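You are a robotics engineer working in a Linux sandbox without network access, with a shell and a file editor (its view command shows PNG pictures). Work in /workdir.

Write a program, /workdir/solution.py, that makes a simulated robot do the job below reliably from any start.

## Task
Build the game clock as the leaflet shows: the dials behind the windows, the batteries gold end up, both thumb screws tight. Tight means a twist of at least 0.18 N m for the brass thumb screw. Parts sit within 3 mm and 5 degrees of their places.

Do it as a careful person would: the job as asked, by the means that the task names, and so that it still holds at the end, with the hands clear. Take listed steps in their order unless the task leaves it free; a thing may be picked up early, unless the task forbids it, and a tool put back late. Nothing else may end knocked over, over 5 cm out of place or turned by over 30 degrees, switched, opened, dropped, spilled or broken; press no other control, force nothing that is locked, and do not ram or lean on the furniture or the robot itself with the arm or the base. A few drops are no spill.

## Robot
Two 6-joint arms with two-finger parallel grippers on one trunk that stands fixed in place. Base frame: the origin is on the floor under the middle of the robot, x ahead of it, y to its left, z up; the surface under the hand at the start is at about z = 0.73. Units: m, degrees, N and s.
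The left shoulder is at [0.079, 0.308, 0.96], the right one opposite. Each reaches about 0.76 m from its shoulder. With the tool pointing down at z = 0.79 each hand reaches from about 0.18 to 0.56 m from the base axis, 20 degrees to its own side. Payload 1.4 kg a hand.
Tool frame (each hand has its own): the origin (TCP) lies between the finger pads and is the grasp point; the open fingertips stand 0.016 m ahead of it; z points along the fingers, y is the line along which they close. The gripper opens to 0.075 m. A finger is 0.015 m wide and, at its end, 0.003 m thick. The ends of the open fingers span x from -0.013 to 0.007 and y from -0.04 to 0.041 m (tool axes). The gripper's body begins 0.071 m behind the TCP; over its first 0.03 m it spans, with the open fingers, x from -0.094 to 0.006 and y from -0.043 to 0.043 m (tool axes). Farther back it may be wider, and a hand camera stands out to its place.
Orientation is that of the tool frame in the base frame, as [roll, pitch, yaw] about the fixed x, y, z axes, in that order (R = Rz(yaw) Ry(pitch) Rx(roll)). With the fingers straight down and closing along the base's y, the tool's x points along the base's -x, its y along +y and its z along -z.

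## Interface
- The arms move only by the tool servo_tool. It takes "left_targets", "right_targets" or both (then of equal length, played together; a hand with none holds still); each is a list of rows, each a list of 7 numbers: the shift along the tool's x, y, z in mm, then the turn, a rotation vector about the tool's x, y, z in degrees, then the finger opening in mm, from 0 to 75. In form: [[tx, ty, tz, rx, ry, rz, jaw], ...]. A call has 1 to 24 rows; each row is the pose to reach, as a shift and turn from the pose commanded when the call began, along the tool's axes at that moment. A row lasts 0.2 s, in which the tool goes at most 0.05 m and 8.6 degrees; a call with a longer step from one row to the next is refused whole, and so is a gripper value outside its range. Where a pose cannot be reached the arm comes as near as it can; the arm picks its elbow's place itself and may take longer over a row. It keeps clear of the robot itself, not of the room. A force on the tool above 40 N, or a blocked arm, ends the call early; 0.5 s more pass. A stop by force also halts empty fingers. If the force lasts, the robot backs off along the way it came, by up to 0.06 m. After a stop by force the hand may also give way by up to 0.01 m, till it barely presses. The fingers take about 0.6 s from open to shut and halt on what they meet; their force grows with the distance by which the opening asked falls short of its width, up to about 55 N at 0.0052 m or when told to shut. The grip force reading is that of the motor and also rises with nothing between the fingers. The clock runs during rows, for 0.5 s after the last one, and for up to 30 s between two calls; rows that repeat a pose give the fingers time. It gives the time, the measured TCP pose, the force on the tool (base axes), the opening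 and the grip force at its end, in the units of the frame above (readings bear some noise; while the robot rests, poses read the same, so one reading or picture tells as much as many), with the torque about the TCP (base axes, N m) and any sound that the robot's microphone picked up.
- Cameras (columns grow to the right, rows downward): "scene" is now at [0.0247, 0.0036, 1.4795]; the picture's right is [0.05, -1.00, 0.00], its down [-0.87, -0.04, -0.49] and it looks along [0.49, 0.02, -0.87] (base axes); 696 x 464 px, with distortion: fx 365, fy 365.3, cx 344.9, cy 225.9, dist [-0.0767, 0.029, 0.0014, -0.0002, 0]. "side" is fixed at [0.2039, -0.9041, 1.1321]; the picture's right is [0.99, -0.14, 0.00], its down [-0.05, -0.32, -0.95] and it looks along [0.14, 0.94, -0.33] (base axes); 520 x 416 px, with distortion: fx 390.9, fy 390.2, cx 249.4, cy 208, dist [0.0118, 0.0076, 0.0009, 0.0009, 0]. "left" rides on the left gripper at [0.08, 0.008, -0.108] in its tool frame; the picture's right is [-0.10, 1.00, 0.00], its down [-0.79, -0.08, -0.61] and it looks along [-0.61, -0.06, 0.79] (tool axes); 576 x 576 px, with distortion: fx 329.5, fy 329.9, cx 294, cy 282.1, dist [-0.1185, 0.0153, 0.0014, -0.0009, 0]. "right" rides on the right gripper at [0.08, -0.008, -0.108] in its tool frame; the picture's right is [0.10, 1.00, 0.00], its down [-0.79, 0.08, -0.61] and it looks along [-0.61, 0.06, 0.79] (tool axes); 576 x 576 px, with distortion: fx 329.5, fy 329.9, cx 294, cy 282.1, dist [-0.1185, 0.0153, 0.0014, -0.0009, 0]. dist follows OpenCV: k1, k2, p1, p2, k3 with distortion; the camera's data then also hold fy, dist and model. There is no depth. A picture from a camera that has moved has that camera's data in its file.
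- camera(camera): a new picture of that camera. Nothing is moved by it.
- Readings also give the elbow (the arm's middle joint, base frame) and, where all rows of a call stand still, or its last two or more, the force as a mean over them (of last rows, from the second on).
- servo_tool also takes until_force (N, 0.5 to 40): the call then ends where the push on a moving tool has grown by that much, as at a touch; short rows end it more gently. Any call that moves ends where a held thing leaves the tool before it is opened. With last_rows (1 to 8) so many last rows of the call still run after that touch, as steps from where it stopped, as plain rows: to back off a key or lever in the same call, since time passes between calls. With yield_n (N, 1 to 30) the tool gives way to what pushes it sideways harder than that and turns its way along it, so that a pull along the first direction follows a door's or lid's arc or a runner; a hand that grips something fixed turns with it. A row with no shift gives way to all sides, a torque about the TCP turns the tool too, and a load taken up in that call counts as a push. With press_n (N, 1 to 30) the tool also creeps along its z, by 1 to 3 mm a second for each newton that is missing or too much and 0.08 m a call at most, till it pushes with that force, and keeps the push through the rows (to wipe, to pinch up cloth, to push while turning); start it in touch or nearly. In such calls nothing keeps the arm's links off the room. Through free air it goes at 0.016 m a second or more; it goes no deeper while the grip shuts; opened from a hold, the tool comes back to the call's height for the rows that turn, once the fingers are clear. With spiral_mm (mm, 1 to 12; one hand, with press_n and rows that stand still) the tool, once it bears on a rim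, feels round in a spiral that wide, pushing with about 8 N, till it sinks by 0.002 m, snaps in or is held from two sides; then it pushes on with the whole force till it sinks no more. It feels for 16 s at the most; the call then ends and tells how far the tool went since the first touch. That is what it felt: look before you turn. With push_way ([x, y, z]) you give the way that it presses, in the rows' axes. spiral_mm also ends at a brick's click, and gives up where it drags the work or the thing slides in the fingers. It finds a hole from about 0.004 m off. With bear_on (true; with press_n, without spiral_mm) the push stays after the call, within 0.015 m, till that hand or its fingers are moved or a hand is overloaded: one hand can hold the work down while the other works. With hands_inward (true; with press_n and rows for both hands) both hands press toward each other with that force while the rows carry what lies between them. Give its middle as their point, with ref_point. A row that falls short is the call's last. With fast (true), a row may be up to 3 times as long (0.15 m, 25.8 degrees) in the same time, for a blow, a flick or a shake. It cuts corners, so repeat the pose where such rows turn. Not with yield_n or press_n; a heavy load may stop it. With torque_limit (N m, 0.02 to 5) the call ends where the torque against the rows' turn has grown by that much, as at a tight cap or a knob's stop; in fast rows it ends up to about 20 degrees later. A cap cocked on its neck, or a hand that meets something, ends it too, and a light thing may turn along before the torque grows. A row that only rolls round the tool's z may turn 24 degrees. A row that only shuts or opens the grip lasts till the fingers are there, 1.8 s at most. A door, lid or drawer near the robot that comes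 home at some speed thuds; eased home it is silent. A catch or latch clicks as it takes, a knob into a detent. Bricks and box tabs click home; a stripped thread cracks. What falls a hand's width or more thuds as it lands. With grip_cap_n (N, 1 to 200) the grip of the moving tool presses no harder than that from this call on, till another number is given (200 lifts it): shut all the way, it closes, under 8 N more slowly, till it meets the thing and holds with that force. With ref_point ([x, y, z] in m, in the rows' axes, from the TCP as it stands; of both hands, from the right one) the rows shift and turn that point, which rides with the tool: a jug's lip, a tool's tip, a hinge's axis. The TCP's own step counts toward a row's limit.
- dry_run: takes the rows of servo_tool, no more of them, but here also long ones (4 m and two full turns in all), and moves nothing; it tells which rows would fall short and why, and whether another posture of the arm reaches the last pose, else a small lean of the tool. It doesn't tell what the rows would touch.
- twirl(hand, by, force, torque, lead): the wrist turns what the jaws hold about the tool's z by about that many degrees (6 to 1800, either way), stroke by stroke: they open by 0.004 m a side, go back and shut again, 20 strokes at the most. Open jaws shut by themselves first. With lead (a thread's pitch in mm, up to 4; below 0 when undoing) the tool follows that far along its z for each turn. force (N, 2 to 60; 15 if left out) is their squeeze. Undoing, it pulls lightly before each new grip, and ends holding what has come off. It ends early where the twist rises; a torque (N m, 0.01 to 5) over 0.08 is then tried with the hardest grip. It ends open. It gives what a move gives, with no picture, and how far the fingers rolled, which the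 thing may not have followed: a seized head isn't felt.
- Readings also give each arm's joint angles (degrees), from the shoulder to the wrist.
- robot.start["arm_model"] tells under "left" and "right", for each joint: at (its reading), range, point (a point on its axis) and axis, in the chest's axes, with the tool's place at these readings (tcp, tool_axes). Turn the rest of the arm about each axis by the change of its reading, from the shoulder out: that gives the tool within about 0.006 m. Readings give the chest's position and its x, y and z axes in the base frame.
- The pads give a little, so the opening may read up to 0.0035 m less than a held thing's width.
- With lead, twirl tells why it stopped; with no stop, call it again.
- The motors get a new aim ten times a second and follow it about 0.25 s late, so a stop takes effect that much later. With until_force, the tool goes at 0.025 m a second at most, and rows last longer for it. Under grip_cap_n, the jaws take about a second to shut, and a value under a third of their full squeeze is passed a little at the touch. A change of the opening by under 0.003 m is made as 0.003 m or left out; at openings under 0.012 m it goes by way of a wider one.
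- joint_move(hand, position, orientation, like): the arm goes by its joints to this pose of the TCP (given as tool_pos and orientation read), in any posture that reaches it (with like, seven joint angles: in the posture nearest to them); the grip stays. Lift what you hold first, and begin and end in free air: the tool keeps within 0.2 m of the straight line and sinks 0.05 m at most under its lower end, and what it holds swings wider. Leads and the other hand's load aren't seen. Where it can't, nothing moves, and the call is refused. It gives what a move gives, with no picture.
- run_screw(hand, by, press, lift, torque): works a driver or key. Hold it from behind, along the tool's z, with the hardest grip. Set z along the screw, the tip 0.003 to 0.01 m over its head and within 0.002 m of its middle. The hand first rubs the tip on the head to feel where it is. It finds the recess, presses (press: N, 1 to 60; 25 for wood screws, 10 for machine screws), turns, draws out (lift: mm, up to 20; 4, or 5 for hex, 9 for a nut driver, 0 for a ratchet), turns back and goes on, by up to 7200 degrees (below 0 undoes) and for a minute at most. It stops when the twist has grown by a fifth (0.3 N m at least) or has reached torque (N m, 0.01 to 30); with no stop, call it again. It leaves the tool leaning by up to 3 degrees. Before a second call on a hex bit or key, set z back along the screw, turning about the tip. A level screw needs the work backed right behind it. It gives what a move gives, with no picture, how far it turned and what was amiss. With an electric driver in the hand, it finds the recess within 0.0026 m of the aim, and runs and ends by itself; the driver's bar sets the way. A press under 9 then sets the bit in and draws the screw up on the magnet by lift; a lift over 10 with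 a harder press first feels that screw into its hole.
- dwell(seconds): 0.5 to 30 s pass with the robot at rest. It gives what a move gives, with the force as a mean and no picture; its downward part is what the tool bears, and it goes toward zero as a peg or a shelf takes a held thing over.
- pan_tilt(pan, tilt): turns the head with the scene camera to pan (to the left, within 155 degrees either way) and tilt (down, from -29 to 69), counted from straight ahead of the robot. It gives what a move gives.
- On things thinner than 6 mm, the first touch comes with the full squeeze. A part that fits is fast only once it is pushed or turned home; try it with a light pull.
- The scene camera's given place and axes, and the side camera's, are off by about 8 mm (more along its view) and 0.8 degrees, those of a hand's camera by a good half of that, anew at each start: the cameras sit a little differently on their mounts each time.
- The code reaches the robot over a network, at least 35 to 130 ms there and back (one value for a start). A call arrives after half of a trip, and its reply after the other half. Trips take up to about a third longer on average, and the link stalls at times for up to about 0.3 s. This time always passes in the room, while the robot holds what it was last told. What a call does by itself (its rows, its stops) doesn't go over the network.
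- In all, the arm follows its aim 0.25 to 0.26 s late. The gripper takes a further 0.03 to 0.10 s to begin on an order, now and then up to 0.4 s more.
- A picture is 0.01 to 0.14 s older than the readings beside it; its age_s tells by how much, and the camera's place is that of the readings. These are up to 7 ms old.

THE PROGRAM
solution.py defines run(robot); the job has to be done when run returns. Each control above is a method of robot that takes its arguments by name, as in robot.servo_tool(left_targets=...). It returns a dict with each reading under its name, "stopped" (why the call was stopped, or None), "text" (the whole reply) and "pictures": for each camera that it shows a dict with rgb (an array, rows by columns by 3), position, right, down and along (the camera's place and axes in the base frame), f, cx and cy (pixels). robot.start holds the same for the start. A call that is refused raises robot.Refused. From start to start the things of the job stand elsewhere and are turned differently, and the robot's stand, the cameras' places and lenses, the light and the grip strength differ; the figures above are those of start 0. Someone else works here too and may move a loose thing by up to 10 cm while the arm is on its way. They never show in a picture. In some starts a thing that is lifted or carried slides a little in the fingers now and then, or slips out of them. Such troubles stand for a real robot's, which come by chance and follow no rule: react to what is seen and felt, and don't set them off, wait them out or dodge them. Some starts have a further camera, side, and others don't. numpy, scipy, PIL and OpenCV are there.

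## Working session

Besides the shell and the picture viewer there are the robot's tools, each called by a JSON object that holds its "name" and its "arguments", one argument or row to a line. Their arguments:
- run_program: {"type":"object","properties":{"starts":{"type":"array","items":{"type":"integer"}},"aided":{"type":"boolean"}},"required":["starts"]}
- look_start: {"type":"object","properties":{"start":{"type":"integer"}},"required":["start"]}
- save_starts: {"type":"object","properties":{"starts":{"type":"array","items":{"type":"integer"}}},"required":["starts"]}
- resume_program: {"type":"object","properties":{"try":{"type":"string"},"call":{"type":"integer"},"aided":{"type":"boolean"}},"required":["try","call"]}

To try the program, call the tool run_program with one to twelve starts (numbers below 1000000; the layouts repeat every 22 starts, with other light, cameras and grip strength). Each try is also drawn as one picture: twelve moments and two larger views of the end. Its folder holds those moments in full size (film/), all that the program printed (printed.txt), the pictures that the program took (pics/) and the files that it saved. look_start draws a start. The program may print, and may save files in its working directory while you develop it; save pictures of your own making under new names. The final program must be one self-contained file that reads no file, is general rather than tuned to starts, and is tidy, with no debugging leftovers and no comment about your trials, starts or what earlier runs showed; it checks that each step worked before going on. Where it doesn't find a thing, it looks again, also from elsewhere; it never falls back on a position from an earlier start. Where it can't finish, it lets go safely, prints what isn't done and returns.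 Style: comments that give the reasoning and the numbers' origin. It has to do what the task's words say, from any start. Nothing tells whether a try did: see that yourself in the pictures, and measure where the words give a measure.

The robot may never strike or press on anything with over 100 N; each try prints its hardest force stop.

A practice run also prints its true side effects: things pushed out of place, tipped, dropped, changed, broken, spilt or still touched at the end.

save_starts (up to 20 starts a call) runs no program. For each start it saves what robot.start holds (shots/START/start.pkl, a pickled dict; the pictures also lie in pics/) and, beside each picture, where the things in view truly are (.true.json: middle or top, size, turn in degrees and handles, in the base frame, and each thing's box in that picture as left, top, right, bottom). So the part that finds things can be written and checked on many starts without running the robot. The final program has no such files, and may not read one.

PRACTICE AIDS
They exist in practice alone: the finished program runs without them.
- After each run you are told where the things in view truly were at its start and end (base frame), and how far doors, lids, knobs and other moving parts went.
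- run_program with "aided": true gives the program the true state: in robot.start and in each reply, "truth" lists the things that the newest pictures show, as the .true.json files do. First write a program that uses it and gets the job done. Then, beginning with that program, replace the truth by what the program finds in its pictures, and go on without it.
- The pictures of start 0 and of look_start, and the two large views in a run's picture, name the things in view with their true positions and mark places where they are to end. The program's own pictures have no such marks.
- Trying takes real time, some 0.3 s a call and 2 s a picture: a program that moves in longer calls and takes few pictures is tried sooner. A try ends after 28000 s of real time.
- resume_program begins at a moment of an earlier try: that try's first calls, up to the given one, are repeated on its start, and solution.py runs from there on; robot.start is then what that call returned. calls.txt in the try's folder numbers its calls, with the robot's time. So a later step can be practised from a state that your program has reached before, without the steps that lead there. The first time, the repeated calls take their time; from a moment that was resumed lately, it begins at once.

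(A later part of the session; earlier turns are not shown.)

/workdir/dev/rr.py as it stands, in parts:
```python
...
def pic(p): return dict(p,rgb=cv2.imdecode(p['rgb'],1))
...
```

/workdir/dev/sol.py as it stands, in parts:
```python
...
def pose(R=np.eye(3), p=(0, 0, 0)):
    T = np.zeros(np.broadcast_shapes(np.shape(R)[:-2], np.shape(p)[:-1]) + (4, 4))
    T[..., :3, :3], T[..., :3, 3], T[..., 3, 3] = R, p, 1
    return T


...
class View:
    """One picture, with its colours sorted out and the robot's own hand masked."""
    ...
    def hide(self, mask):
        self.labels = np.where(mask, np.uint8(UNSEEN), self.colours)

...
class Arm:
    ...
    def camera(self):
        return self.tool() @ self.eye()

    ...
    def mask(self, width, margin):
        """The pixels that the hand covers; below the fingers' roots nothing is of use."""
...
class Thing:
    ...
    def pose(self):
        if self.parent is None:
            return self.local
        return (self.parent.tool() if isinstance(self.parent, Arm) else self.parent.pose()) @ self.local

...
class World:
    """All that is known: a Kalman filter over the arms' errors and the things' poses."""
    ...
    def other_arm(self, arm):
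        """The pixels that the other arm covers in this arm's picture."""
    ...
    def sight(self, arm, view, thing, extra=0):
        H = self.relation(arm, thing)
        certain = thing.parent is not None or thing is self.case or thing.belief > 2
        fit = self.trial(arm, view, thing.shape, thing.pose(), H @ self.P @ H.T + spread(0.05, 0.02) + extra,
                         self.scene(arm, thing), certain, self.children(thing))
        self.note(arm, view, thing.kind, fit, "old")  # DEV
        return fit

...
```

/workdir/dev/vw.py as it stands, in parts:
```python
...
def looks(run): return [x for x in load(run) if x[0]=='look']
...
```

```bash
cd /workdir; cat src/60_motion.py; cat dev/rig.py; cat dev/runner.py; cat dev/vw.py
```

```text
# ----------------------------------------------------------------------------- collisions

def shut_hand():
    """The hand as spheres (x, y, z, radius) in the tool frame, the fingers as points; and the
    side to which each moves when the hand opens."""
    points = []
    for z in np.array([16, 12, 8, 4, 0, -6, -12, -20, -28, -35, -46, -52, -62]) * MM:
        far, thick = finger(z)
        count = int((FINGER_NEAR - far) / (5 * MM if z > -0.015 else 10 * MM)) + 2
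        points.append(grid(np.linspace(far, FINGER_NEAR, count), (-thick, -1e-6, 1e-6, thick), [z], [0]))
    # Body, motor, and the camera on its stalk; each a few mm larger than it is.
    body = grid(np.linspace(-82, -5, 5), np.linspace(-36, 36, 5), [-85], [17])
    rest = [(-44, 0, -110, 37), (-44, 0, -140, 37), (-44, 0, -166, 42), (-85, 0, -100, 17),
            (90, 0, -120, 19), (55, 0, -125, 18), (20, 0, -120, 20)]
    spheres = np.vstack(points + [body * MM, np.array(rest) * MM])
    return spheres[:, :3], spheres[:, 3], np.outer(np.sign(spheres[:, 1]) * (spheres[:, 3] == 0), Y)


HAND, HAND_RADII, HAND_SIDES = shut_hand()


def hand_points(width):
    return HAND + np.multiply.outer(np.divide(width, 2), HAND_SIDES)


def arm_spheres(frames):
    """The motor that stands out from the wrist, then upper arm and forearm, as spheres:
    centres (..., n, 3) and radii."""
    joints = [F[..., :3, 3] for F in frames]
    share = np.linspace(0, 1, 6)[:, None]
    links = [joints[j][..., None, :] * (1 - share) + joints[j + 1][..., None, :] * share for j in (1, 2)]
    centres = np.concatenate([apply(frames[4], [(0.072, 0, 0)])] + links, -2)
    return centres, np.r_[0.042, np.tile(np.linspace(0.048, 0.056, 6), 2)]


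def nearest(points, radii, scene, cap):
    """For each row of spheres (n, m, 3): its least distance from (shape, pose) pairs, up to cap."""
    least = np.full(len(points), cap)
    for shape, T in scene:
        rows, cols = np.nonzero(norm(points - apply(T, shape.middle)) < shape.radius + radii + cap)
        local = apply(inv(T), points[rows, cols])
        near = (np.abs(local - shape.middle) - (shape.high - shape.middle)).max(-1) < radii[cols] + cap
        np.minimum.at(least, rows[near], shape.distance(local[near]) - radii[cols[near]])
    return least


# The slab that the arms stand on and their feet, as far out as dry_run finds the robot's body.
STAND = Shape([box("dark", (-300, 158), (-520, 520), (700, 905))]
              + both(lambda s: [rod("dark", 105, (905, 1000), (60, s * 300))]))


class Hand:
    """Moves one arm, and knows what is in its way."""
    # Friction holds each joint back by about this much; both ways are learnt as it moves.
    BAND = np.array([0.25, 0.8, 0.55, 0.5, 0.45, 0.35]) * DEG
    STIFFNESS = np.array([80, 80, 80, 30, 10, 10.0])  # N m / rad, from the sag under the case

    def __init__(self, robot, world, arm):
        self.robot, self.world, self.arm = robot, world, arm
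        self.other = next(a for a in world.arms if a is not arm)
        self.lag = np.array([-self.BAND, self.BAND])
        self.jaw, self.load, self.home = arm.width, 0.0, arm.q.copy()
        self.span = 0.0  # the opening that was read when it gripped what it holds
        self.balks = self.snags = 0  # how often that has since failed to go into its seat, or down on the table
        self.reply = robot.start
        self.sync()

    def held(self):
        return next(iter(self.world.children(self.arm)), None)

    def lost_hold(self):
        """The fingers have closed further, to under half: what they held is gone."""
        return self.held() is not None and self.arm.width < self.span / 2

    # -- what is in the way

    def spheres(self, arm, q, width, carried=None):
        frames = arm.frames(q)
        load = apply(carried[1], carried[0].body) if carried else np.zeros((0, 3))
        centres, radii = arm_spheres(frames)
        points = apply(frames[-1], hand_points(width)), apply(frames[-1], load), centres
        return np.concatenate(points, -2), np.r_[HAND_RADII, np.zeros(len(load)), radii]

    def clearance(self, q, width=None, carried=None, scene=None, cap=0.03, alone=False):
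        """The least distance from the surroundings, up to cap, at each of the postures q.

        carried: (shape, pose in the tool) of what the hand holds. scene: (shape, pose) pairs.
        alone: as if the other arm were parked.
        """
        world = self.world
        if scene is None:
            scene = world.obstacles()
        reached, q = room(q) > 0, np.nan_to_num(q)
        points, radii = self.spheres(self.arm, q, self.jaw if width is None else width, carried)
        height = points[..., 2] - TABLE - radii
        aside = np.maximum(world.ground.at(world.ground.free, points) - radii, height - 0.3)
        walls = world.ground.at(world.ground.room, points) - radii
        # The fingertips may come as near to the table, or to a wall, as a part there needs them to.
        tips = (radii == 0) & (np.arange(len(radii)) < len(HAND))
        least = np.minimum(np.min([height + 3 * MM * (radii == 0), aside, walls + 10 * MM * tips], (0, 2)),
                           nearest(points, radii, scene, cap))
        least = np.minimum(least, nearest(points[:, :-12], radii[:-12], [(STAND, np.eye(4))], cap))
        if carried:
            # A load stays above the table, in case it slips out.
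            middle = apply(self.arm.tool(q) @ carried[1], carried[0].middle)
            least = np.minimum(least, np.maximum(world.ground.at(world.ground.inside, middle) / 2, 7 * MM))
        if not alone:
            theirs, sizes = self.spheres(self.other, self.other.q, self.other.width)
            # Every fifth point will do, with 15 mm to spare.
            a, b = (np.flatnonzero((r > 0) | (np.arange(len(r)) % 5 == 0)) for r in (radii, sizes))
            apart = norm(points[:, a, None] - theirs[b]) - radii[a, None] - sizes[b] - 0.015
            least = np.minimum(least, apart.min((1, 2)))
        return np.where(reached, least, -1)

    def burden(self):
        thing = self.held()
        return thing and (thing.shape, thing.local)

    # -- moving

    def take(self, reply):
        """Takes in the readings of a reply."""
        for arm in self.world.arms:
            before = arm.q
            arm.read(reply)
            self.world.moved(arm, norm(arm.q - before))
        self.reply = reply
        self.world.tick(reply["time_s"])
        self.log("read", reply)  # DEV

    def command(self, q):
        """Commands a posture near by outright. Tells whether the robot took that.

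        Rows count from the last command, which is never told; and the robot cuts a command
        short without a word where the arm is nearly stretched.
        """
        name, T = self.arm.name, chain(self.arm.base, q)[-1]
        angles = Rotation.from_matrix(T[:3, :3]).as_euler("xyz", degrees=True)
        try:
            self.take(self.robot.joint_move(hand=name, position=T[:3, 3].tolist(), orientation=angles.tolist(),
                                            like=list(self.reply[name + "_joint angles"])))
        except self.robot.Refused:
            say("  refused", __import__("sys").exc_info()[1])  # DEV
            return False
        self.aim = q
        return True

    def sync(self):
        """Commands the posture that is read or, close to the robot's body, one nearer to home."""
        self.push = np.zeros(6)
        if not any(self.command(self.arm.q + share * (self.home - self.arm.q)) for share in (0, 0.05, 0.15, 0.4)):
            raise Trouble(f"the {self.arm.name} arm is stuck")

    def send(self, aims, **options):
        """Commands these joint angles in turn, a row each, as poses of the tool."""
        rows = [self.aim]
        for aim in aims:
            step = gap(*chain(self.arm.base, np.array([rows[-1], aim]))[-1])
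            count = int(max(norm(step[:3]) / 0.04, norm(step[3:]) / (7.5 * DEG))) + 1
            rows += list(np.linspace(rows[-1], aim, count + 1)[1:])
        for first in range(0, len(rows) - 1, 24):
            part = np.array(rows[first:first + 25])
            poses = chain(self.arm.base, part)[-1]
            targets = np.c_[gap(poses[0], poses[1:]) / np.repeat((MM, DEG), 3),
                            np.full(len(part) - 1, min(self.jaw / MM, 75))]
            self.aim = part[-1]
            try:
                self.take(self.robot.servo_tool(**{self.arm.name + "_targets": targets.tolist()}, **options))
                reason = self.reply["stopped"] or "out of reach" * ("out of reach" in self.reply["text"])
            except self.robot.Refused as refusal:
                reason = str(refusal)
            if reason:
                self.sync()
                raise Stopped(f"the {self.arm.name} arm was stopped: {reason}")

    def follow(self, path, free=True, **options):
        """Takes the motors along a path, aiming ahead by friction's lag and the load's sag.

        Returns how far the joints ended short. In free air the lags are corrected by that.
        """
        path, pushes, last = np.array(path), [], self.arm.q
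        if room(path).min() < -DEG:
            raise Trouble(f"a move is out of the {self.arm.name} arm's reach")
        for q in path:
            self.push = np.clip(self.push + (q - last) / (0.1 * DEG), -1, 1)
            pushes.append(self.push)
            last = q
        frames = chain(self.arm.base, path)
        sag = levers(frames, frames[-1][:, :3, 3], -Z * self.load) / self.STIFFNESS
        lags = self.lag.mean(0) + np.array(pushes) * np.diff(self.lag, axis=0) / 2
        # The shoulder's friction grows with its load: by half of the usual for each 0.25 m.
        lags[:, 1] *= 0.3 + 0.6 * self.arm.lever(path)[:, 1]
        aims = path - sag + lags
        self.send(list(aims) + [aims[-1]], **options)
        short = path[-1] - self.arm.q
        self.arm.side = np.where(np.abs(self.push) > 0.99, self.push, self.arm.side)
        if free:
            self.learn(short)
        self.log("follow", path[-1], self.aim, self.push, self.arm.q, self.load, free)  # DEV
        return short

    def learn(self, short, gain=0.35):
        self.lag += gain * np.clip(short, -DEG, DEG) * (np.outer((-1, 1), self.push) > 0.99)

    def grip(self, width):
        """Opens or shuts the fingers; the arm keeps its aim."""
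        if abs(width - self.jaw) > 0.5 * MM:
            self.jaw = width
            self.send([self.aim] * 2)

    def straight(self, start, end, step=4 * MM):
        """Motor angles along a straight line of the tool, between two true poses."""
        way = gap(start, end)
        count = int(max(norm(way[:3]) / step, norm(way[3:]) / (step * 5))) + 1
        return self.arm.angles(start @ nudge(np.outer(np.arange(1, count + 1) / count, way)), self.arm.side)

    def glide(self, end, step=6 * MM, free=True):
        """Moves the tool straight to a true pose."""
        return self.follow(self.straight(self.arm.tool(), end, step), free)

    def raised(self, q, lift, slants=(0, 0.5, 1), spare=8 * DEG):
        """A posture with the hand about so much higher: straight up if that leaves the joints
        enough to spare, else by leaning the upper arm back, which is always possible."""
        T = self.arm.tool(q)
        inward = unit((self.arm.base[:3, 3] - T[:3, 3]) * (1, 1, 0))
        for slant in slants:
            higher = self.arm.angles(shifted(T, lift * (Z + slant * inward)))
            if room(higher) > np.clip(room(q) - DEG, 2 * DEG, spare):
                return higher
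        return q - np.eye(6)[1] * lift / norm((T[:3, 3] - self.arm.base[:3, 3])[:2])

    def route(self, start, goal, carried):
        """Corner postures of a free way between two postures, or None.

        If it can, the way keeps 25 mm clear, except near its ends, where it may begin as tight
        as the ends themselves; and it passes above the tallest part (0.11 m), since someone
        may have moved one.
        """
        ends = self.clearance(np.array([start, goal]), carried=carried)
        tips = self.arm.tool(np.array([start, goal]))[:, :3, 3]
        known = {}

        def clear(a, b, floor, margin):
            q = np.linspace(a, b, int(np.abs(b - a).max() / (2.5 * DEG)) + 3)
            away = self.arm.tool(q)[:, None, :3, 3] - tips
            if ((away[..., 2] < 0.8 * norm(away[..., :2]) - 0.02).all(1) & (away[:, 0, 2] + tips[0, 2] < floor)).any():
                return False
            if (key := a.tobytes() + b.tobytes()) not in known:
                known[key] = self.clearance(q, carried=carried)
            need = np.minimum((np.minimum(ends, 0.4 * margin) + 8 * margin * norm(away)).min(1), margin)
            return (known[key] > need - 2 * MM).all()

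        # The way bows outward round the shoulder, so the last choice draws the hand in as well.
        ups, downs = ([q] + [self.raised(q, lift) for lift in (0.04, 0.09, 0.14, 0.2)] + [self.raised(q, 0.14, [1])]
                      for q in (start, goal))
        for rule in ((TABLE + 0.13, 0.025), (TABLE + 0.13, 0.012), (0, 0.012), (0, 0.006)):
            for i, j in sorted(np.ndindex(6, 6), key=lambda ij: sum(ij) + 0.1 * max(ij)):
                corners = [start, ups[i], downs[j], goal]
                if all(clear(*corners[k:k + 2], *rule) for k in (1, 0, 2)):
                    return corners[1 + (i == 0):3] + [goal] * (j > 0)
        # In a tight corner, some posture off the straight way may still lead round.
        vias = (ups[1] + downs[1]) / 2 + self.world.rng.normal(0, 20 * DEG, (150, 6))
        for via in vias[self.clearance(vias, carried=carried) > 0.025][:25]:
            corners = [start, ups[1], via, downs[1], goal]
            if all(clear(*corners[k:k + 2], *rule) for k in (0, 3, 2, 1)):
                return corners[1:]
        return None

    def travel(self, goal):
        """Goes to a posture by a free way, easing into each corner."""
        if room(goal) < 0:
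            raise Trouble(f"a place is out of the {self.arm.name} arm's reach")
        corners = self.route(self.arm.q, goal, self.burden())
        if corners is None:
            raise Trouble(f"the {self.arm.name} arm finds no free way")
        path = [self.arm.q]
        for corner in corners:
            poses = self.arm.tool(np.linspace(path[-1], corner, 9))
            steps = gap(poses[:-1], poses[1:])
            pace = 0.6 if self.load > 3 else 1
            count = int(max(norm(steps[:, :3]).sum() / 0.03, norm(steps[:, 3:]).sum() / (6 * DEG)) / pace) + 3
            ease = np.interp(np.arange(1, count + 1), np.arange(count + 1), np.r_[0, np.cumsum(
                np.minimum(np.minimum(np.arange(1, count + 1), np.arange(count, 0, -1)), 3))])
            path += list(path[-1] + np.outer(ease / ease[-1], corner - path[-1]))
        self.follow(path[1:], free=False)
        before = self.arm.tool()  # DEV
        if not self.command(self.aim):
            self.sync()
        if norm(gap(before, self.arm.tool())[:3]) > 2 * MM: say("  anchor", gap(before, self.arm.tool()))  # DEV
        if np.abs(goal - self.arm.q).max() > 4 * DEG:
            self.sync()
            raise Trouble(f"the {self.arm.name} arm did not get where it was sent")

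    def rise(self, lift):
        """Backs off upward, as the hand came."""
        higher = self.raised(self.arm.q, lift, spare=2 * DEG)
        self.follow(np.linspace(self.arm.q, higher, int(lift / 0.01) + 2)[1:], free=False)

    def park(self):
        """Takes the arm out of the way: drawn in, high, and as far to its side as there is room.
        With a load it stays out over the table."""
        rests = np.array([(np.sign(self.arm.base[1, 3]) * aside, *bends, 0, 0) for aside in (45, 30, 15, 0)
                          for bends in [(0, 10, -25), (15, -5, -25)] * bool(self.held()) or [(-15, 5, -10)]]) * DEG
        rest = rests[np.argmax(np.minimum(self.clearance(rests, carried=self.burden(), alone=True), 0.028))]
        if np.abs(self.arm.q - rest).max() > 5 * DEG:
            self.travel(rest)

    def look(self):
        picture = self.robot.camera(camera=self.arm.name)["pictures"][self.arm.name]
        self.log("look", picture)  # DEV
        return self.world.digest(self.arm, picture)

    def log(self, *a):  # DEV
        pass  # DEV
"""development wrapper: logs everything for replay, saves checkpoints for resume_program"""
import sys,pickle,time,cv2,numpy as np,traceback,glob,os
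sys.path.insert(0,'/workdir/dev')
import sol
from sol import *
np.set_printoptions(precision=2,suppress=True,linewidth=200)
LOG=open('rec.pkl','wb')
def rec(*a): pickle.dump(a,LOG);LOG.flush()
def hlog(self,what,*a):
    if what=='read': rec('read',{k:v for k,v in a[0].items() if k!='pictures'})
    elif what=='look':
        p=dict(a[0]);p['rgb']=cv2.imencode('.png',p['rgb'])[1];rec('look',self.arm.name,p,[x.side.copy() for x in self.world.arms],pickle.dumps((self.world.arms,self.world.things,self.world.P[:72+6*26,:72+6*26].astype(float),self.world.pictures,self.world.case,self.world.sought)))
    else: rec(what,self.arm.name,*a)
Hand.log=hlog
class Counted:
    def __init__(s,robot,n=0): s.robot,s.n,s.start,s.Refused=robot,n,robot.start,robot.Refused
    def __getattr__(s,k):
        def f(**kw):
            s.n+=1;return getattr(s.robot,k)(**kw)
        return f
def checkpoint(b,name):
    r=b.hands[0].robot
    for h in b.hands: h.robot=None;h.reply={k:v for k,v in h.reply.items() if k!='pictures'}
    pickle.dump((b,r.n),open('c%d.pkl'%r.n,'wb'));print('== %s | call %d look %d t %.0f cpu %.0f'%(name,r.n,b.world.pictures,b.active.reply['time_s'],time.process_time()))
    for h in b.hands: h.robot=r
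Builder.mark=checkpoint
def restore(robot,path):
    b,n=pickle.load(open(path,'rb'));r=Counted(robot,n) if robot else None
    for h in b.hands: h.robot=r
    for t in b.world.things:
        t.shape=SHAPES[t.kind]
        if not hasattr(t,'speed'): t.speed,t.track=np.zeros(3),None
    if not hasattr(b.world,'time'): b.world.time=max(h.reply['time_s'] for h in b.hands)
    if not hasattr(b,'placed'): b.placed=b.world.case is not None and b.site is None
    res=getattr(b.planner,'reserved',[]);old=b.seats;b.planner=Planner(b.world,b.hands);b.seats=b.planner.seats
    for s,o in zip(b.seats,old): s.thing,s.twist=o.thing,o.twist
    for h in b.hands: h.balks=getattr(h,'balks',0);h.snags=getattr(h,'snags',0)
    b.home=getattr(b,'home',None);b.hauls=getattr(b,'hauls',0);b.planner.reserved=res;b.vain=getattr(b,'vain',0);b.scout.lure=getattr(b.scout,'lure',1.);b.shoves=getattr(b,'shoves',4);b.world.astray=set();b.world.excused=getattr(b.world,'excused',None) or []
    return b
def begin(robot):
    rec('start',robot.start)
    return Builder(Counted(robot))
def inventory(b):
    for t in b.world.things:
        T=t.pose();print('  ',t.kind,t.belief,np.round(t.middle()*1000),'yaw %.0f tilt %.0f'%(np.arctan2(T[1,0],T[0,0])/DEG,angle_between(T[:3,2],Z)/DEG))
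def quiet(f):
    def g(*a):
        out=sys.stdout;sys.stdout=open('log.txt','w',buffering=1)
        try: f(*a)
        except Exception: traceback.print_exc(file=sys.stdout);print('CRASH')
        sys.stdout=out;L=open('log.txt').read().splitlines();T={}
        for l in L:
            if l.startswith(('Trouble','Giving','The ','CRASH')): T[l[:90]]=T.get(l[:90],0)+1
        print(' | '.join('%dx %s'%(n,l.replace('Trouble: ','')) for l,n in T.items())[:600])
    return g
@quiet
def whole(robot):
    b=begin(robot);b.attempt(b.survey);inventory(b);b.build();b.finish();checkpoint(b,'end')
@quiet
def onward(robot,path):
    b=restore(robot,path);b.build();b.finish();checkpoint(b,'end')
@quiet
def some(robot,table):
    """table: (checkpoint, number of moves); the one whose time matches is taken"""
    def when(p): return max(h.reply['time_s'] for h in pickle.load(open(p,'rb'))[0].hands)
    path,n=min(((f'/workdir/runs/{p}.pkl',n) for p,n in table),key=lambda e:abs(when(e[0])-robot.start['time_s']))
    print(path,when(path),robot.start['time_s']);b=restore(robot,path)
    for _ in range(n):
        name,move=b.next_step()
        if not name: break
        b.mark(name);b.attempt(move)
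    checkpoint(b,'end');print('The last:',b.next_step()[0])
@quiet
def until(robot,n):
    b=begin(robot);b.attempt(b.survey);inventory(b);step=b.next_step
    b.next_step=lambda:(None,None) if b.seats[n].thing else step()
    del b.next_step
    Builder._step=Builder.next_step;Builder.next_step=lambda s:(None,None) if s.seats[n].thing else s._step()
    b.build();checkpoint(b,'end')
import os; os.environ['OMP_NUM_THREADS']='1'; os.environ['OPENBLAS_NUM_THREADS']='1'
import sys; sys.path.insert(0,'/workdir/dev')
from rig import *
def run(robot): whole(robot)
"""vw.py run idx... : re-digests logged looks from their snapshots. idx may be n or n:x0,y0,size (crop)"""
from rr import *
def looks(run): return [x for x in load(run) if x[0]=='look']
def redo(x,log=True):
    w=World.__new__(World);w.arms,w.things,P,w.pictures,w.case,w.sought=pickle.loads(x[4]);arms,things=w.arms,w.things
    for t in things:
        t.shape=SHAPES[t.kind]
        if not hasattr(t,"speed"): t.speed,t.track=np.zeros(3),None
    w.time=0
    w.P=np.zeros((72+240,)*2);w.P[:len(P),:len(P)]=P;w.ground=Ground(arms);w.rng=np.random.default_rng(0);w.excused=[];w.ground.inside+=1;w.astray=set(os.environ.get('ASTRAY','').split(','))-{''}
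    if log: w.note=lambda arm,view,k,f,tag:f and print('     %s %s sc %.2f sup %.2f ag %.2f sp %.2f sh %.2f st %.1f/%.1f'%(k,tag,f.score,f.support,f.agree,f.spill,f.share,*f.dev),f.motion/np.repeat((MM,DEG),3))
    a=w.arms[x[1]=='right'];p=pic(x[2]);return w,a,w.digest(a,p),p
def tile(ims,n=3):
    ims=ims+[0*ims[0]]*(-len(ims)%n) if len(ims)>n else ims
    return np.vstack([np.hstack(ims[i:i+n]) for i in range(0,len(ims),n)])
if __name__=='__main__':
    L=looks(sys.argv[1]);print(len(L),'looks');ims=[];raw='raw' in sys.argv;quiet='q' in sys.argv
    for s in sys.argv[2:]:
        if s in('raw','q'): continue
        i,*c=s.split(':');print('look',i);w,a,v,p=redo(L[int(i)],not quiet)
        x0,y0,n=map(int,c[0].split(',')) if c else (0,0,576);k=576/n
        im=cv2.resize(bright(p['rgb'],v.exposure),None,fx=k,fy=k,interpolation=cv2.INTER_CUBIC) if raw else draw(w,a,v,p['rgb'],k)
        ims.append(cv2.resize(im[int(y0*k):int(y0*k)+(576 if c else 480),int(x0*k):int(x0*k)+576],(576,576 if c else 480)))
    save('a',tile(ims))
```

```bash
cd /workdir/dev; python vw.py 054_start220 55 56 57 58 59 60 2>&1 | grep "look\|movement\|case" | cut -c1-150 | head -70
```

```text
180 looks
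look 55
     case old sc 0.81 sup 0.81 ag 0.81 sp 0.00 sh 0.70 st 0.0/0.0 [ 1.18  0.49  0.15  0.04 -0.11 -0.03]
     movement old sc 0.33 sup 0.33 ag 0.93 sp 0.00 sh 0.76 st 0.0/0.0 [ 0.55 -0.13 -0.27  0.11  0.04 -0.05]
     movement old sc 0.68 sup 0.68 ag 0.92 sp 0.00 sh 0.86 st 0.0/0.0 [-0.99 -1.39  2.96 -0.86  0.25  1.2 ]
     case old sc 0.80 sup 0.80 ag 0.81 sp 0.00 sh 0.70 st 0.0/0.0 [ 0.14  0.04  0.24 -0.    0.02  0.06]
     movement old sc 0.32 sup 0.32 ag 0.94 sp 0.00 sh 0.76 st 0.0/0.0 [-0.06 -0.18  0.44  0.31  0.01  0.04]
     movement old sc 0.55 sup 0.55 ag 0.95 sp 0.00 sh 0.86 st 0.0/0.0 [-0.34 -1.24  1.72 -0.63 -0.24  1.16]
     movement old sc 0.79 sup 0.79 ag 0.89 sp 0.00 sh 0.87 st 0.0/0.0 [-1.53 -2.82 10.01 -1.62 -2.18  0.34]
look 56
     case old sc 0.79 sup 0.79 ag 0.87 sp 0.00 sh 0.70 st 0.0/0.0 [-0.07 -0.39 -1.01 -0.07 -0.04  0.09]
     movement old sc 0.37 sup 0.37 ag 0.89 sp 0.00 sh 0.31 st 0.0/0.0 [-0.4  -0.42  0.61  0.11 -0.07 -0.24]
     movement old sc 0.60 sup 0.60 ag 0.91 sp 0.00 sh 0.48 st 0.0/0.0 [-0.39  0.5  -0.42  0.34 -0.23 -0.29]
     case old sc 0.77 sup 0.77 ag 0.86 sp 0.00 sh 0.70 st 0.0/0.0 [-0.34 -0.01 -0.2  -0.01 -0.02 -0.01]
     case old sc 0.76 sup 0.76 ag 0.87 sp 0.00 sh 0.70 st 0.0/0.0 [-0.46 -0.01 -0.26 -0.02  0.01 -0.03]
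     movement old sc 0.36 sup 0.36 ag 0.89 sp 0.00 sh 0.32 st 0.0/0.0 [-0.12 -0.63  1.03  0.25 -0.08 -0.19]
     movement old sc 0.61 sup 0.61 ag 0.91 sp 0.00 sh 0.48 st 0.0/0.0 [-0.13  0.3  -0.01  0.48 -0.31 -0.29]
     movement old sc 0.60 sup 0.60 ag 0.89 sp 0.00 sh 0.49 st 0.0/0.0 [-0.67  0.31 -0.39  0.5  -0.24 -0.49]
look 57
     case old sc 0.72 sup 0.72 ag 0.88 sp 0.00 sh 0.70 st 0.0/0.0 [-0.45 -0.2   0.57  0.01  0.03  0.09]
     movement old sc 0.70 sup 0.70 ag 0.97 sp 0.00 sh 1.00 st 0.0/0.0 [-1.42 -1.56  0.95 -0.22  0.27 -0.21]
     movement old sc 0.38 sup 0.38 ag 0.95 sp 0.00 sh 0.94 st 0.0/0.0 [-0.27 -1.5   0.18 -0.67 -0.2   0.47]
     case old sc 0.71 sup 0.71 ag 0.88 sp 0.00 sh 0.70 st 0.0/0.0 [ 0.03  0.1   0.71  0.06 -0.01  0.04]
     case old sc 0.72 sup 0.72 ag 0.88 sp 0.00 sh 0.70 st 0.0/0.0 [0.   0.11 0.7  0.06 0.02 0.08]
     movement old sc 0.71 sup 0.71 ag 0.98 sp 0.00 sh 1.00 st 0.0/0.0 [-0.51 -0.65  1.53  0.33  0.13 -0.3 ]
     movement old sc 0.42 sup 0.42 ag 0.96 sp 0.00 sh 0.94 st 0.0/0.0 [-0.07 -0.76  0.51 -0.2  -0.15  0.53]
     movement old sc 0.37 sup 0.37 ag 0.94 sp 0.00 sh 0.97 st 0.0/0.0 [ 3.11 -2.48 -0.46 -1.69 -2.32  0.33]
look 58
     case old sc 0.78 sup 0.78 ag 0.87 sp 0.00 sh 0.70 st 0.0/0.0 [ 0.53 -0.71 -0.7  -0.09 -0.07  0.1 ]
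     movement old sc 0.36 sup 0.36 ag 0.87 sp 0.00 sh 0.32 st 0.0/0.0 [ 0.32  0.16 -0.05 -0.39 -0.05 -0.14]
     movement old sc 0.57 sup 0.57 ag 0.98 sp 0.00 sh 0.49 st 0.0/0.0 [-0.19  0.35 -0.08  0.03 -0.26 -0.4 ]
     case old sc 0.79 sup 0.79 ag 0.87 sp 0.00 sh 0.70 st 0.0/0.0 [-0.2   0.08 -0.09  0.01 -0.01  0.03]
     case old sc 0.79 sup 0.79 ag 0.87 sp 0.00 sh 0.70 st 0.0/0.0 [-0.26  0.06 -0.11 -0.    0.    0.03]
     movement old sc 0.36 sup 0.36 ag 0.87 sp 0.00 sh 0.32 st 0.0/0.0 [ 0.03 -0.34 -0.22 -0.4  -0.06 -0.06]
     movement old sc 0.54 sup 0.54 ag 0.91 sp 0.00 sh 0.49 st 0.0/0.0 [ 0.    0.06  0.15  0.2  -0.39 -0.65]
look 59
     case old sc 0.72 sup 0.72 ag 0.88 sp 0.00 sh 0.70 st 0.0/0.0 [-0.42 -0.48  0.16 -0.02  0.03  0.05]
     movement old sc 0.64 sup 0.64 ag 0.98 sp 0.00 sh 1.00 st 0.0/0.0 [-1.15 -0.65  0.6  -0.13  0.3   0.06]
     movement old sc 0.38 sup 0.38 ag 0.96 sp 0.00 sh 0.95 st 0.0/0.0 [-0.68 -1.49  0.8  -0.42 -0.16  0.28]
     case old sc 0.73 sup 0.73 ag 0.87 sp 0.00 sh 0.70 st 0.0/0.0 [ 0.14  0.03  0.61  0.07 -0.02  0.02]
     case old sc 0.73 sup 0.73 ag 0.88 sp 0.00 sh 0.70 st 0.0/0.0 [0.12 0.01 0.66 0.07 0.02 0.04]
     movement old sc 0.72 sup 0.72 ag 0.98 sp 0.00 sh 1.00 st 0.0/0.0 [-0.42 -0.22  0.32 -0.11  0.2   0.01]
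     movement old sc 0.40 sup 0.40 ag 0.96 sp 0.00 sh 0.95 st 0.0/0.0 [-0.07 -0.72  0.74 -0.06 -0.21  0.34]
look 60
     case old sc 0.84 sup 0.84 ag 0.74 sp 0.00 sh 0.70 st 0.0/0.0 [ 1.01  0.41 -0.19  0.03 -0.01 -0.05]
     movement old sc 0.22 sup 0.22 ag 0.92 sp 0.00 sh 0.64 st 0.0/0.0 [ 0.95 -1.35 -0.62 -0.36 -0.07  0.  ]
     movement old sc 0.11 sup 0.11 ag 0.94 sp 0.00 sh 0.81 st 0.0/0.0 [-0.36 -0.63 -1.24 -0.32  0.37 -0.42]
     case old sc 0.84 sup 0.84 ag 0.74 sp 0.00 sh 0.70 st 0.0/0.0 [ 1.    0.41 -0.19  0.03 -0.01 -0.05]
     movement old sc 0.16 sup 0.16 ag 0.91 sp 0.00 sh 0.64 st 0.0/0.0 [ 0.3  -0.54 -0.25 -0.28  0.   -0.  ]
     movement old sc 0.10 sup 0.10 ag 0.93 sp 0.00 sh 0.80 st 0.0/0.0 [ 0.15 -0.22  0.14 -0.01 -0.15  0.04]
     movement new0 0 sc -0.28 sup 0.06 ag 0.42 sp 0.13 sh 1.00 st 0.0/0.0 [ 4.67  2.71  0.28  0.02 -0.02 -2.84]
     movement new3 0 sc -0.24 sup 0.11 ag 0.48 sp 0.16 sh 1.00 st 0.0/0.0 [ 0.34  9.51 -4.68  4.26  0.01 -0.02]
     movement new4 0 sc -0.13 sup 0.23 ag 0.48 sp 0.16 sh 0.97 st 0.0/0.0 [-0.13 -9.59  3.2  -7.59 -0.    0.01]
     movement new0 0 sc -0.16 sup 0.09 ag 0.45 sp 0.10 sh 1.00 st 0.0/0.0 [-0.15 -7.87  0.11  0.    0.   -6.98]
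     movement new0 0 sc -0.47 sup 0.12 ag 0.31 sp 0.19 sh 1.00 st 0.0/0.0 [ 3.15 -7.15  0.25  0.02  0.   -0.96]
     movement new0 0 sc -0.42 sup 0.19 ag 0.27 sp 0.18 sh 1.00 st 0.0/0.0 [ -4.55   6.12  -0.3   -0.01  -0.01 -11.13]
     movement new3 0 sc -0.13 sup 0.09 ag 0.49 sp 0.10 sh 0.89 st 0.0/0.0 [-0.06  2.9   0.58 -0.31 -0.    0.  ]
```

View /workdir/v/a.png

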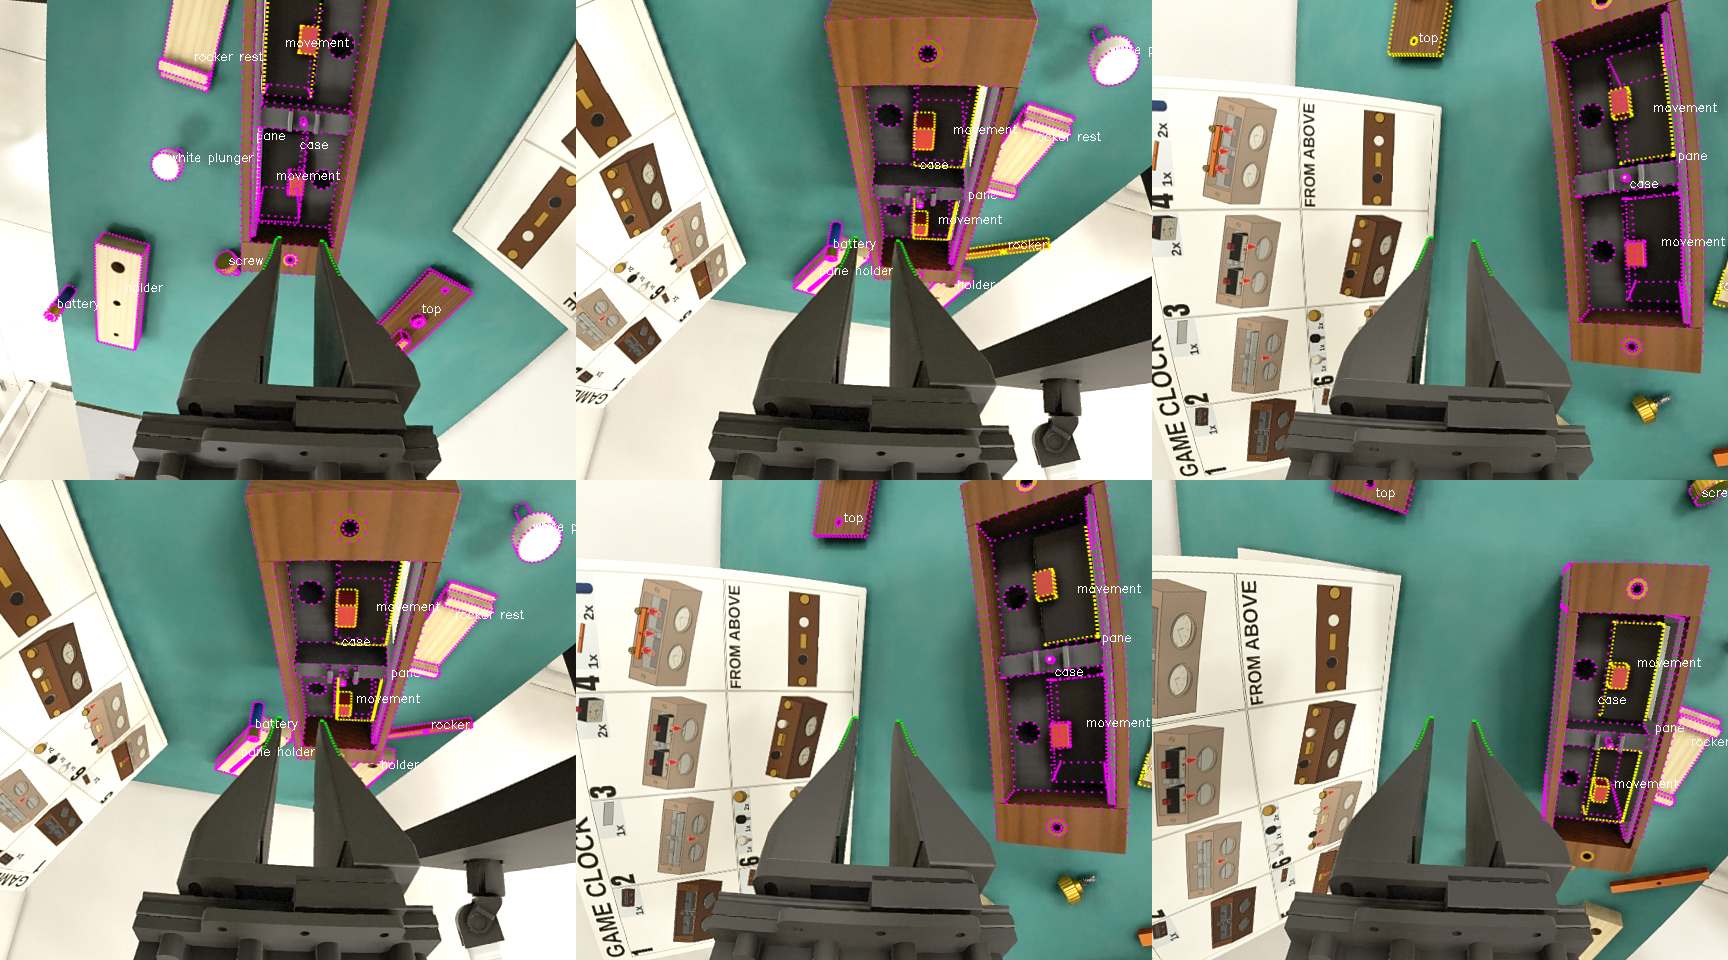

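```bash
cd /workdir/dev; cat > t6.py <<'EOF'
"""in-hand pane fits: narrow and wide"""
from vw import *
import glob
for run in sorted(sum((glob.glob(f'/workdir/runs/{n}_start*') for n in sys.argv[1:]),[])):
    run=os.path.basename(run);n=0;out=[]
    for i,x in enumerate(looks(run)):
        arms,things,*_=pickle.loads(x[4])
        p=[t for t in things if t.kind=='pane' and t.parent is arms[x[1]=='right']]
        if not p: continue
        w=World.__new__(World);w.arms,w.things,P,w.pictures,w.case,w.sought=pickle.loads(x[4])
        for t in w.things: t.shape=SHAPES[t.kind]
        w.P=np.zeros((312,)*2);w.P[:len(P),:len(P)]=P;w.rng=np.random.default_rng(0)
        a=w.arms[x[1]=='right'];t=next(t for t in w.things if t.kind=='pane' and t.parent is a)
        v=View(pic(x[2]),a.lens);v.hide(a.mask(a.width,3)|w.other_arm(a))
        f=w.sight(a,v,t);g=w.sight(a,v,t,t.play) if t.play is not None else None
        eye=(inv(t.pose())@a.camera())[:3,3]/MM
        s=lambda f:'-' if not f else '%.2f sh%.2f n%d %s'%(f.score,f.share,f.marks,np.round(f.motion/np.repeat((MM,DEG),3),1)[[0,2,3,4]])
        print(run[-3:],i,'eye',np.round(eye).astype(int),s(f),'|',s(g),flush=True)
        n+=1
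        if n>=4: break
EOF
(python t6.py 048 053 > /tmp/t6a.txt 2>&1 &) ; python t6.py 054 > /tmp/t6b.txt 2>&1; sleep 20; cat /tmp/t6b.txt; wc -l /tmp/t6a.txt
```

```text
218 36 eye [134  -6 137] 0.99 sh0.78 n75 [ 0.2  0.2 -0.   0.6] | 0.99 sh0.76 n74 [0.4 1.7 0.  1.2]
218 37 eye [133  -6 138] 0.95 sh0.78 n76 [ 0.4  0.  -0.  -0.3] | 0.97 sh0.79 n76 [ 0.5 -0.1 -0.  -0.4]
218 38 eye [133  -6 137] 1.00 sh0.79 n76 [-0.5  0.1  0.1  0.2] | 1.00 sh0.78 n76 [-1.1  0.3  0.1  0.5]
218 39 eye [133  -6 138] 1.00 sh0.37 n17 [-0.1  0.2  0.   0.3] | 1.00 sh0.37 n17 [ 0.3  0.6 -0.   0.4]
219 39 eye [141  -9 119] 0.83 sh0.83 n75 [ 0.5 -0.5  0.2  0.1] | 0.84 sh0.83 n75 [ 1.  -0.5  0.2 -0. ]
219 40 eye [141  -9 120] 1.00 sh0.84 n75 [ 0.4 -0.1 -0.2 -0. ] | 1.00 sh0.83 n74 [-0.   0.2 -0.3  0.3]
219 41 eye [141  -9 120] 0.97 sh0.84 n75 [-0.4  0.3  0.   0.3] | 0.97 sh0.83 n75 [-1.1  0.8  0.   0.8]
219 42 eye [140  -9 121] 1.00 sh0.30 n16 [0.  0.1 0.  0.2] | 1.00 sh0.32 n15 [ 1.5  0.4  0.1 -0.1]
220 35 eye [-114    6  169] 1.00 sh0.75 n69 [ 1.1 -0.2  0.1 -0.5] | 1.00 sh0.76 n69 [ 1.8 -0.8  0.1 -0.7]
220 36 eye [-114    5  170] 0.97 sh0.74 n69 [-1.1 -0.1  0.   0.5] | 0.98 sh0.75 n68 [-1.5 -1.3  0.1  0.8]
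220 37 eye [-114    5  169] 0.98 sh0.75 n68 [-0.   0.2  0.1  0. ] | 1.00 sh0.74 n69 [ 0.1  0.7  0.1 -0.2]
220 38 eye [-114    6  169] 1.00 sh0.64 n44 [-0.   0.4  0.   0.1] | 0.98 sh0.65 n47 [ 2.4  3.3  0.  -1.7]
221 33 eye [-103    4  186] 0.99 sh0.73 n87 [-1.1 -0.  -0.   0.5] | 0.97 sh0.73 n86 [-1.1 -0.2 -0.   0.5]
221 34 eye [-104    4  185] 1.00 sh0.73 n87 [-0.3  0.2  0.  -0.3] | 1.00 sh0.73 n87 [-0.3  0.9 -0.  -0.6]
221 35 eye [-103    4  185] 1.00 sh0.73 n87 [-0.1  0.2 -0.  -0.1] | 1.00 sh0.72 n87 [ 0.1  0.7 -0.  -0.4]
221 36 eye [-102    4  185] 1.00 sh0.66 n40 [ 0.2  0.1 -0.  -0. ] | 1.00 sh0.68 n40 [ 0.5  1.4 -0.1 -0.4]
222 27 eye [107  -2  92] 0.81 sh0.56 n71 [ 0.5  1.2 -0.  -0.4] | 0.83 sh0.55 n73 [ 0.3  1.4 -0.  -0.2]
222 28 eye [107  -2  92] 0.66 sh0.56 n75 [-0.7 -2.2 -0.3  1.7] | 0.64 sh0.55 n74 [ 0.3 -3.1 -0.3  1.1]
222 29 eye [105  -3  96] 0.71 sh0.54 n78 [ 0.3  0.3 -0.  -0.3] | 0.72 sh0.54 n77 [ 0.3  0.2 -0.  -0.3]
222 30 eye [105  -3  95] 0.50 sh0.47 n25 [ 0.3 -0.8  0.   0.1] | 0.29 sh0.41 n22 [-1.9 -4.5  0.1  1.6]
223 46 eye [-65   7 216] 0.98 sh0.58 n69 [ 0.7  0.2 -0.  -0.8] | 0.98 sh0.59 n69 [ 0.8  0.5 -0.  -0.8]
223 47 eye [-63   8 217] 1.00 sh0.59 n69 [-0.4  0.2  0.1  0.1] | 1.00 sh0.59 n69 [-0.3  1.1  0.2  0.1]
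223 48 eye [-63   8 216] 0.97 sh0.59 n69 [ 0.   0.1  0.  -0.1] | 0.97 sh0.59 n69 [ 0.1  0.7  0.  -0.1]
223 49 eye [-63   8 216] 1.00 sh0.39 n23 [-0.   0.1  0.   0. ] | 1.00 sh0.40 n23 [-0.4  0.8  0.   0.4]
224 31 eye [106  -8 192] 0.89 sh0.72 n83 [-2.1  0.2  0.   0.3] | 0.78 sh0.72 n83 [-2.1  1.1  0.1  0.2]
224 32 eye [108  -8 192] 0.80 sh0.75 n82 [ 1.7  0.1 -0.1 -0.9] | 0.92 sh0.74 n79 [ 2.3 -1.  -0.3 -1.5]
224 33 eye [109  -8 190] 0.95 sh0.74 n81 [ 0.1  0.1  0.  -0.1] | 0.99 sh0.74 n81 [-0.4  0.   0.   0.3]
225 57 eye [-55 -12 217] 0.88 sh0.64 n80 [ 2.   1.1  0.4 -1.4] | 0.90 sh0.64 n80 [ 2.7  1.5  0.4 -2.2]
225 58 eye [-53 -11 217] 0.94 sh0.63 n81 [-0.7 -0.1 -0.2  0.5] | 0.94 sh0.63 n80 [-1.8  0.2 -0.2  1.4]
225 59 eye [-54 -12 217] 0.93 sh0.63 n81 [-0.3  0.1 -0.1  0.2] | 0.96 sh0.62 n80 [-0.7  0.2 -0.1  0.8]
225 60 eye [-54 -12 217] 0.94 sh0.44 n37 [-0.2  0.1 -0.  -0. ] | 0.75 sh0.41 n41 [-2.6 -0.1  0.1  0.9]
226 56 eye [ 99 -11 186] 0.57 sh0.73 n80 [-3.5 -0.1 -0.6  1.7] | 0.57 sh0.73 n80 [-3.9 -0.4 -0.7  1.9]
226 57 eye [100 -10 186] 1.00 sh0.73 n79 [ 0.4  0.4 -0.3 -0. ] | 0.92 sh0.72 n80 [ 0.8  0.5 -0.4 -0.2]
226 58 eye [100 -10 186] 0.98 sh0.73 n81 [ 0.3  0.3 -0.1 -0.2] | 0.88 sh0.73 n81 [ 0.8  0.5 -0.3 -0.4]
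226 59 eye [100 -10 185] 1.00 sh0.38 n24 [-0.1 -0.1  0.   0. ] | 1.00 sh0.39 n24 [ 0.7 -0.4  0.  -0.5]
227 27 eye [111 -11  97] 0.39 sh0.61 n84 [-0.6 -0.9 -0.1 -0. ] | 0.39 sh0.61 n84 [-1.6 -1.2 -0.2 -0. ]
227 28 eye [110 -11  97] 0.59 sh0.64 n82 [-3.  -0.6  2.6  1.3] | 0.56 sh0.61 n85 [ 1.2 -1.  -0.2 -0.3]
227 29 eye [111 -12  98] 0.19 sh0.62 n84 [-0.1 -0.  -0.   0.1] | 0.47 sh0.62 n85 [-1.3 -0.1 -1.1  0.3]
227 31 eye [111 -12  98] 0.20 sh0.60 n83 [-1.3 -1.1  0.   1.1] | 0.28 sh0.61 n82 [-2.6 -1.2 -0.2  1.4]
228 36 eye [ 59  -7 176] 0.98 sh0.47 n61 [-0.1 -0.4 -0.2  0.2] | 1.00 sh0.46 n59 [ 0.7 -1.5 -0.2  0.1]
228 37 eye [ 58  -7 177] 1.00 sh0.47 n61 [-1.5 -0.7  0.1  1.1] | 1.00 sh0.47 n59 [-4.5 -1.9  0.2  3.7]
228 38 eye [ 57  -7 179] 1.00 sh0.47 n59 [-0.9 -0.5  0.   0.7] | 1.00 sh0.45 n60 [-2.4 -0.8  0.   2.1]
228 39 eye [ 55  -7 180] 1.00 sh0.31 n20 [-0.2 -0.1 -0.   0.1] | 1.00 sh0.29 n20 [-1.4 -0.2 -0.   1. ]
229 33 eye [-150    2   42] 0.97 sh0.63 n78 [-1.9 -0.2  0.2  1.2] | 0.70 sh0.64 n80 [-14.7   0.3   0.    9.2]
229 34 eye [-149    2   39] 0.98 sh0.63 n80 [-1.3 -0.1  0.1  0.6] | 0.90 sh0.63 n83 [-10.    0.5   0.1   7. ]
229 35 eye [-148    2   38] 0.96 sh0.62 n81 [-1.1 -0.1 -0.   0.5] | 0.79 sh0.63 n77 [-11.1   0.9  -0.    8. ]
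229 37 eye [-148    2   37] 0.96 sh0.62 n80 [-1.2 -0.1 -0.   0.6] | 0.94 sh0.63 n89 [-9.6  1.  -0.   6.1]
96 /tmp/t6a.txt
```

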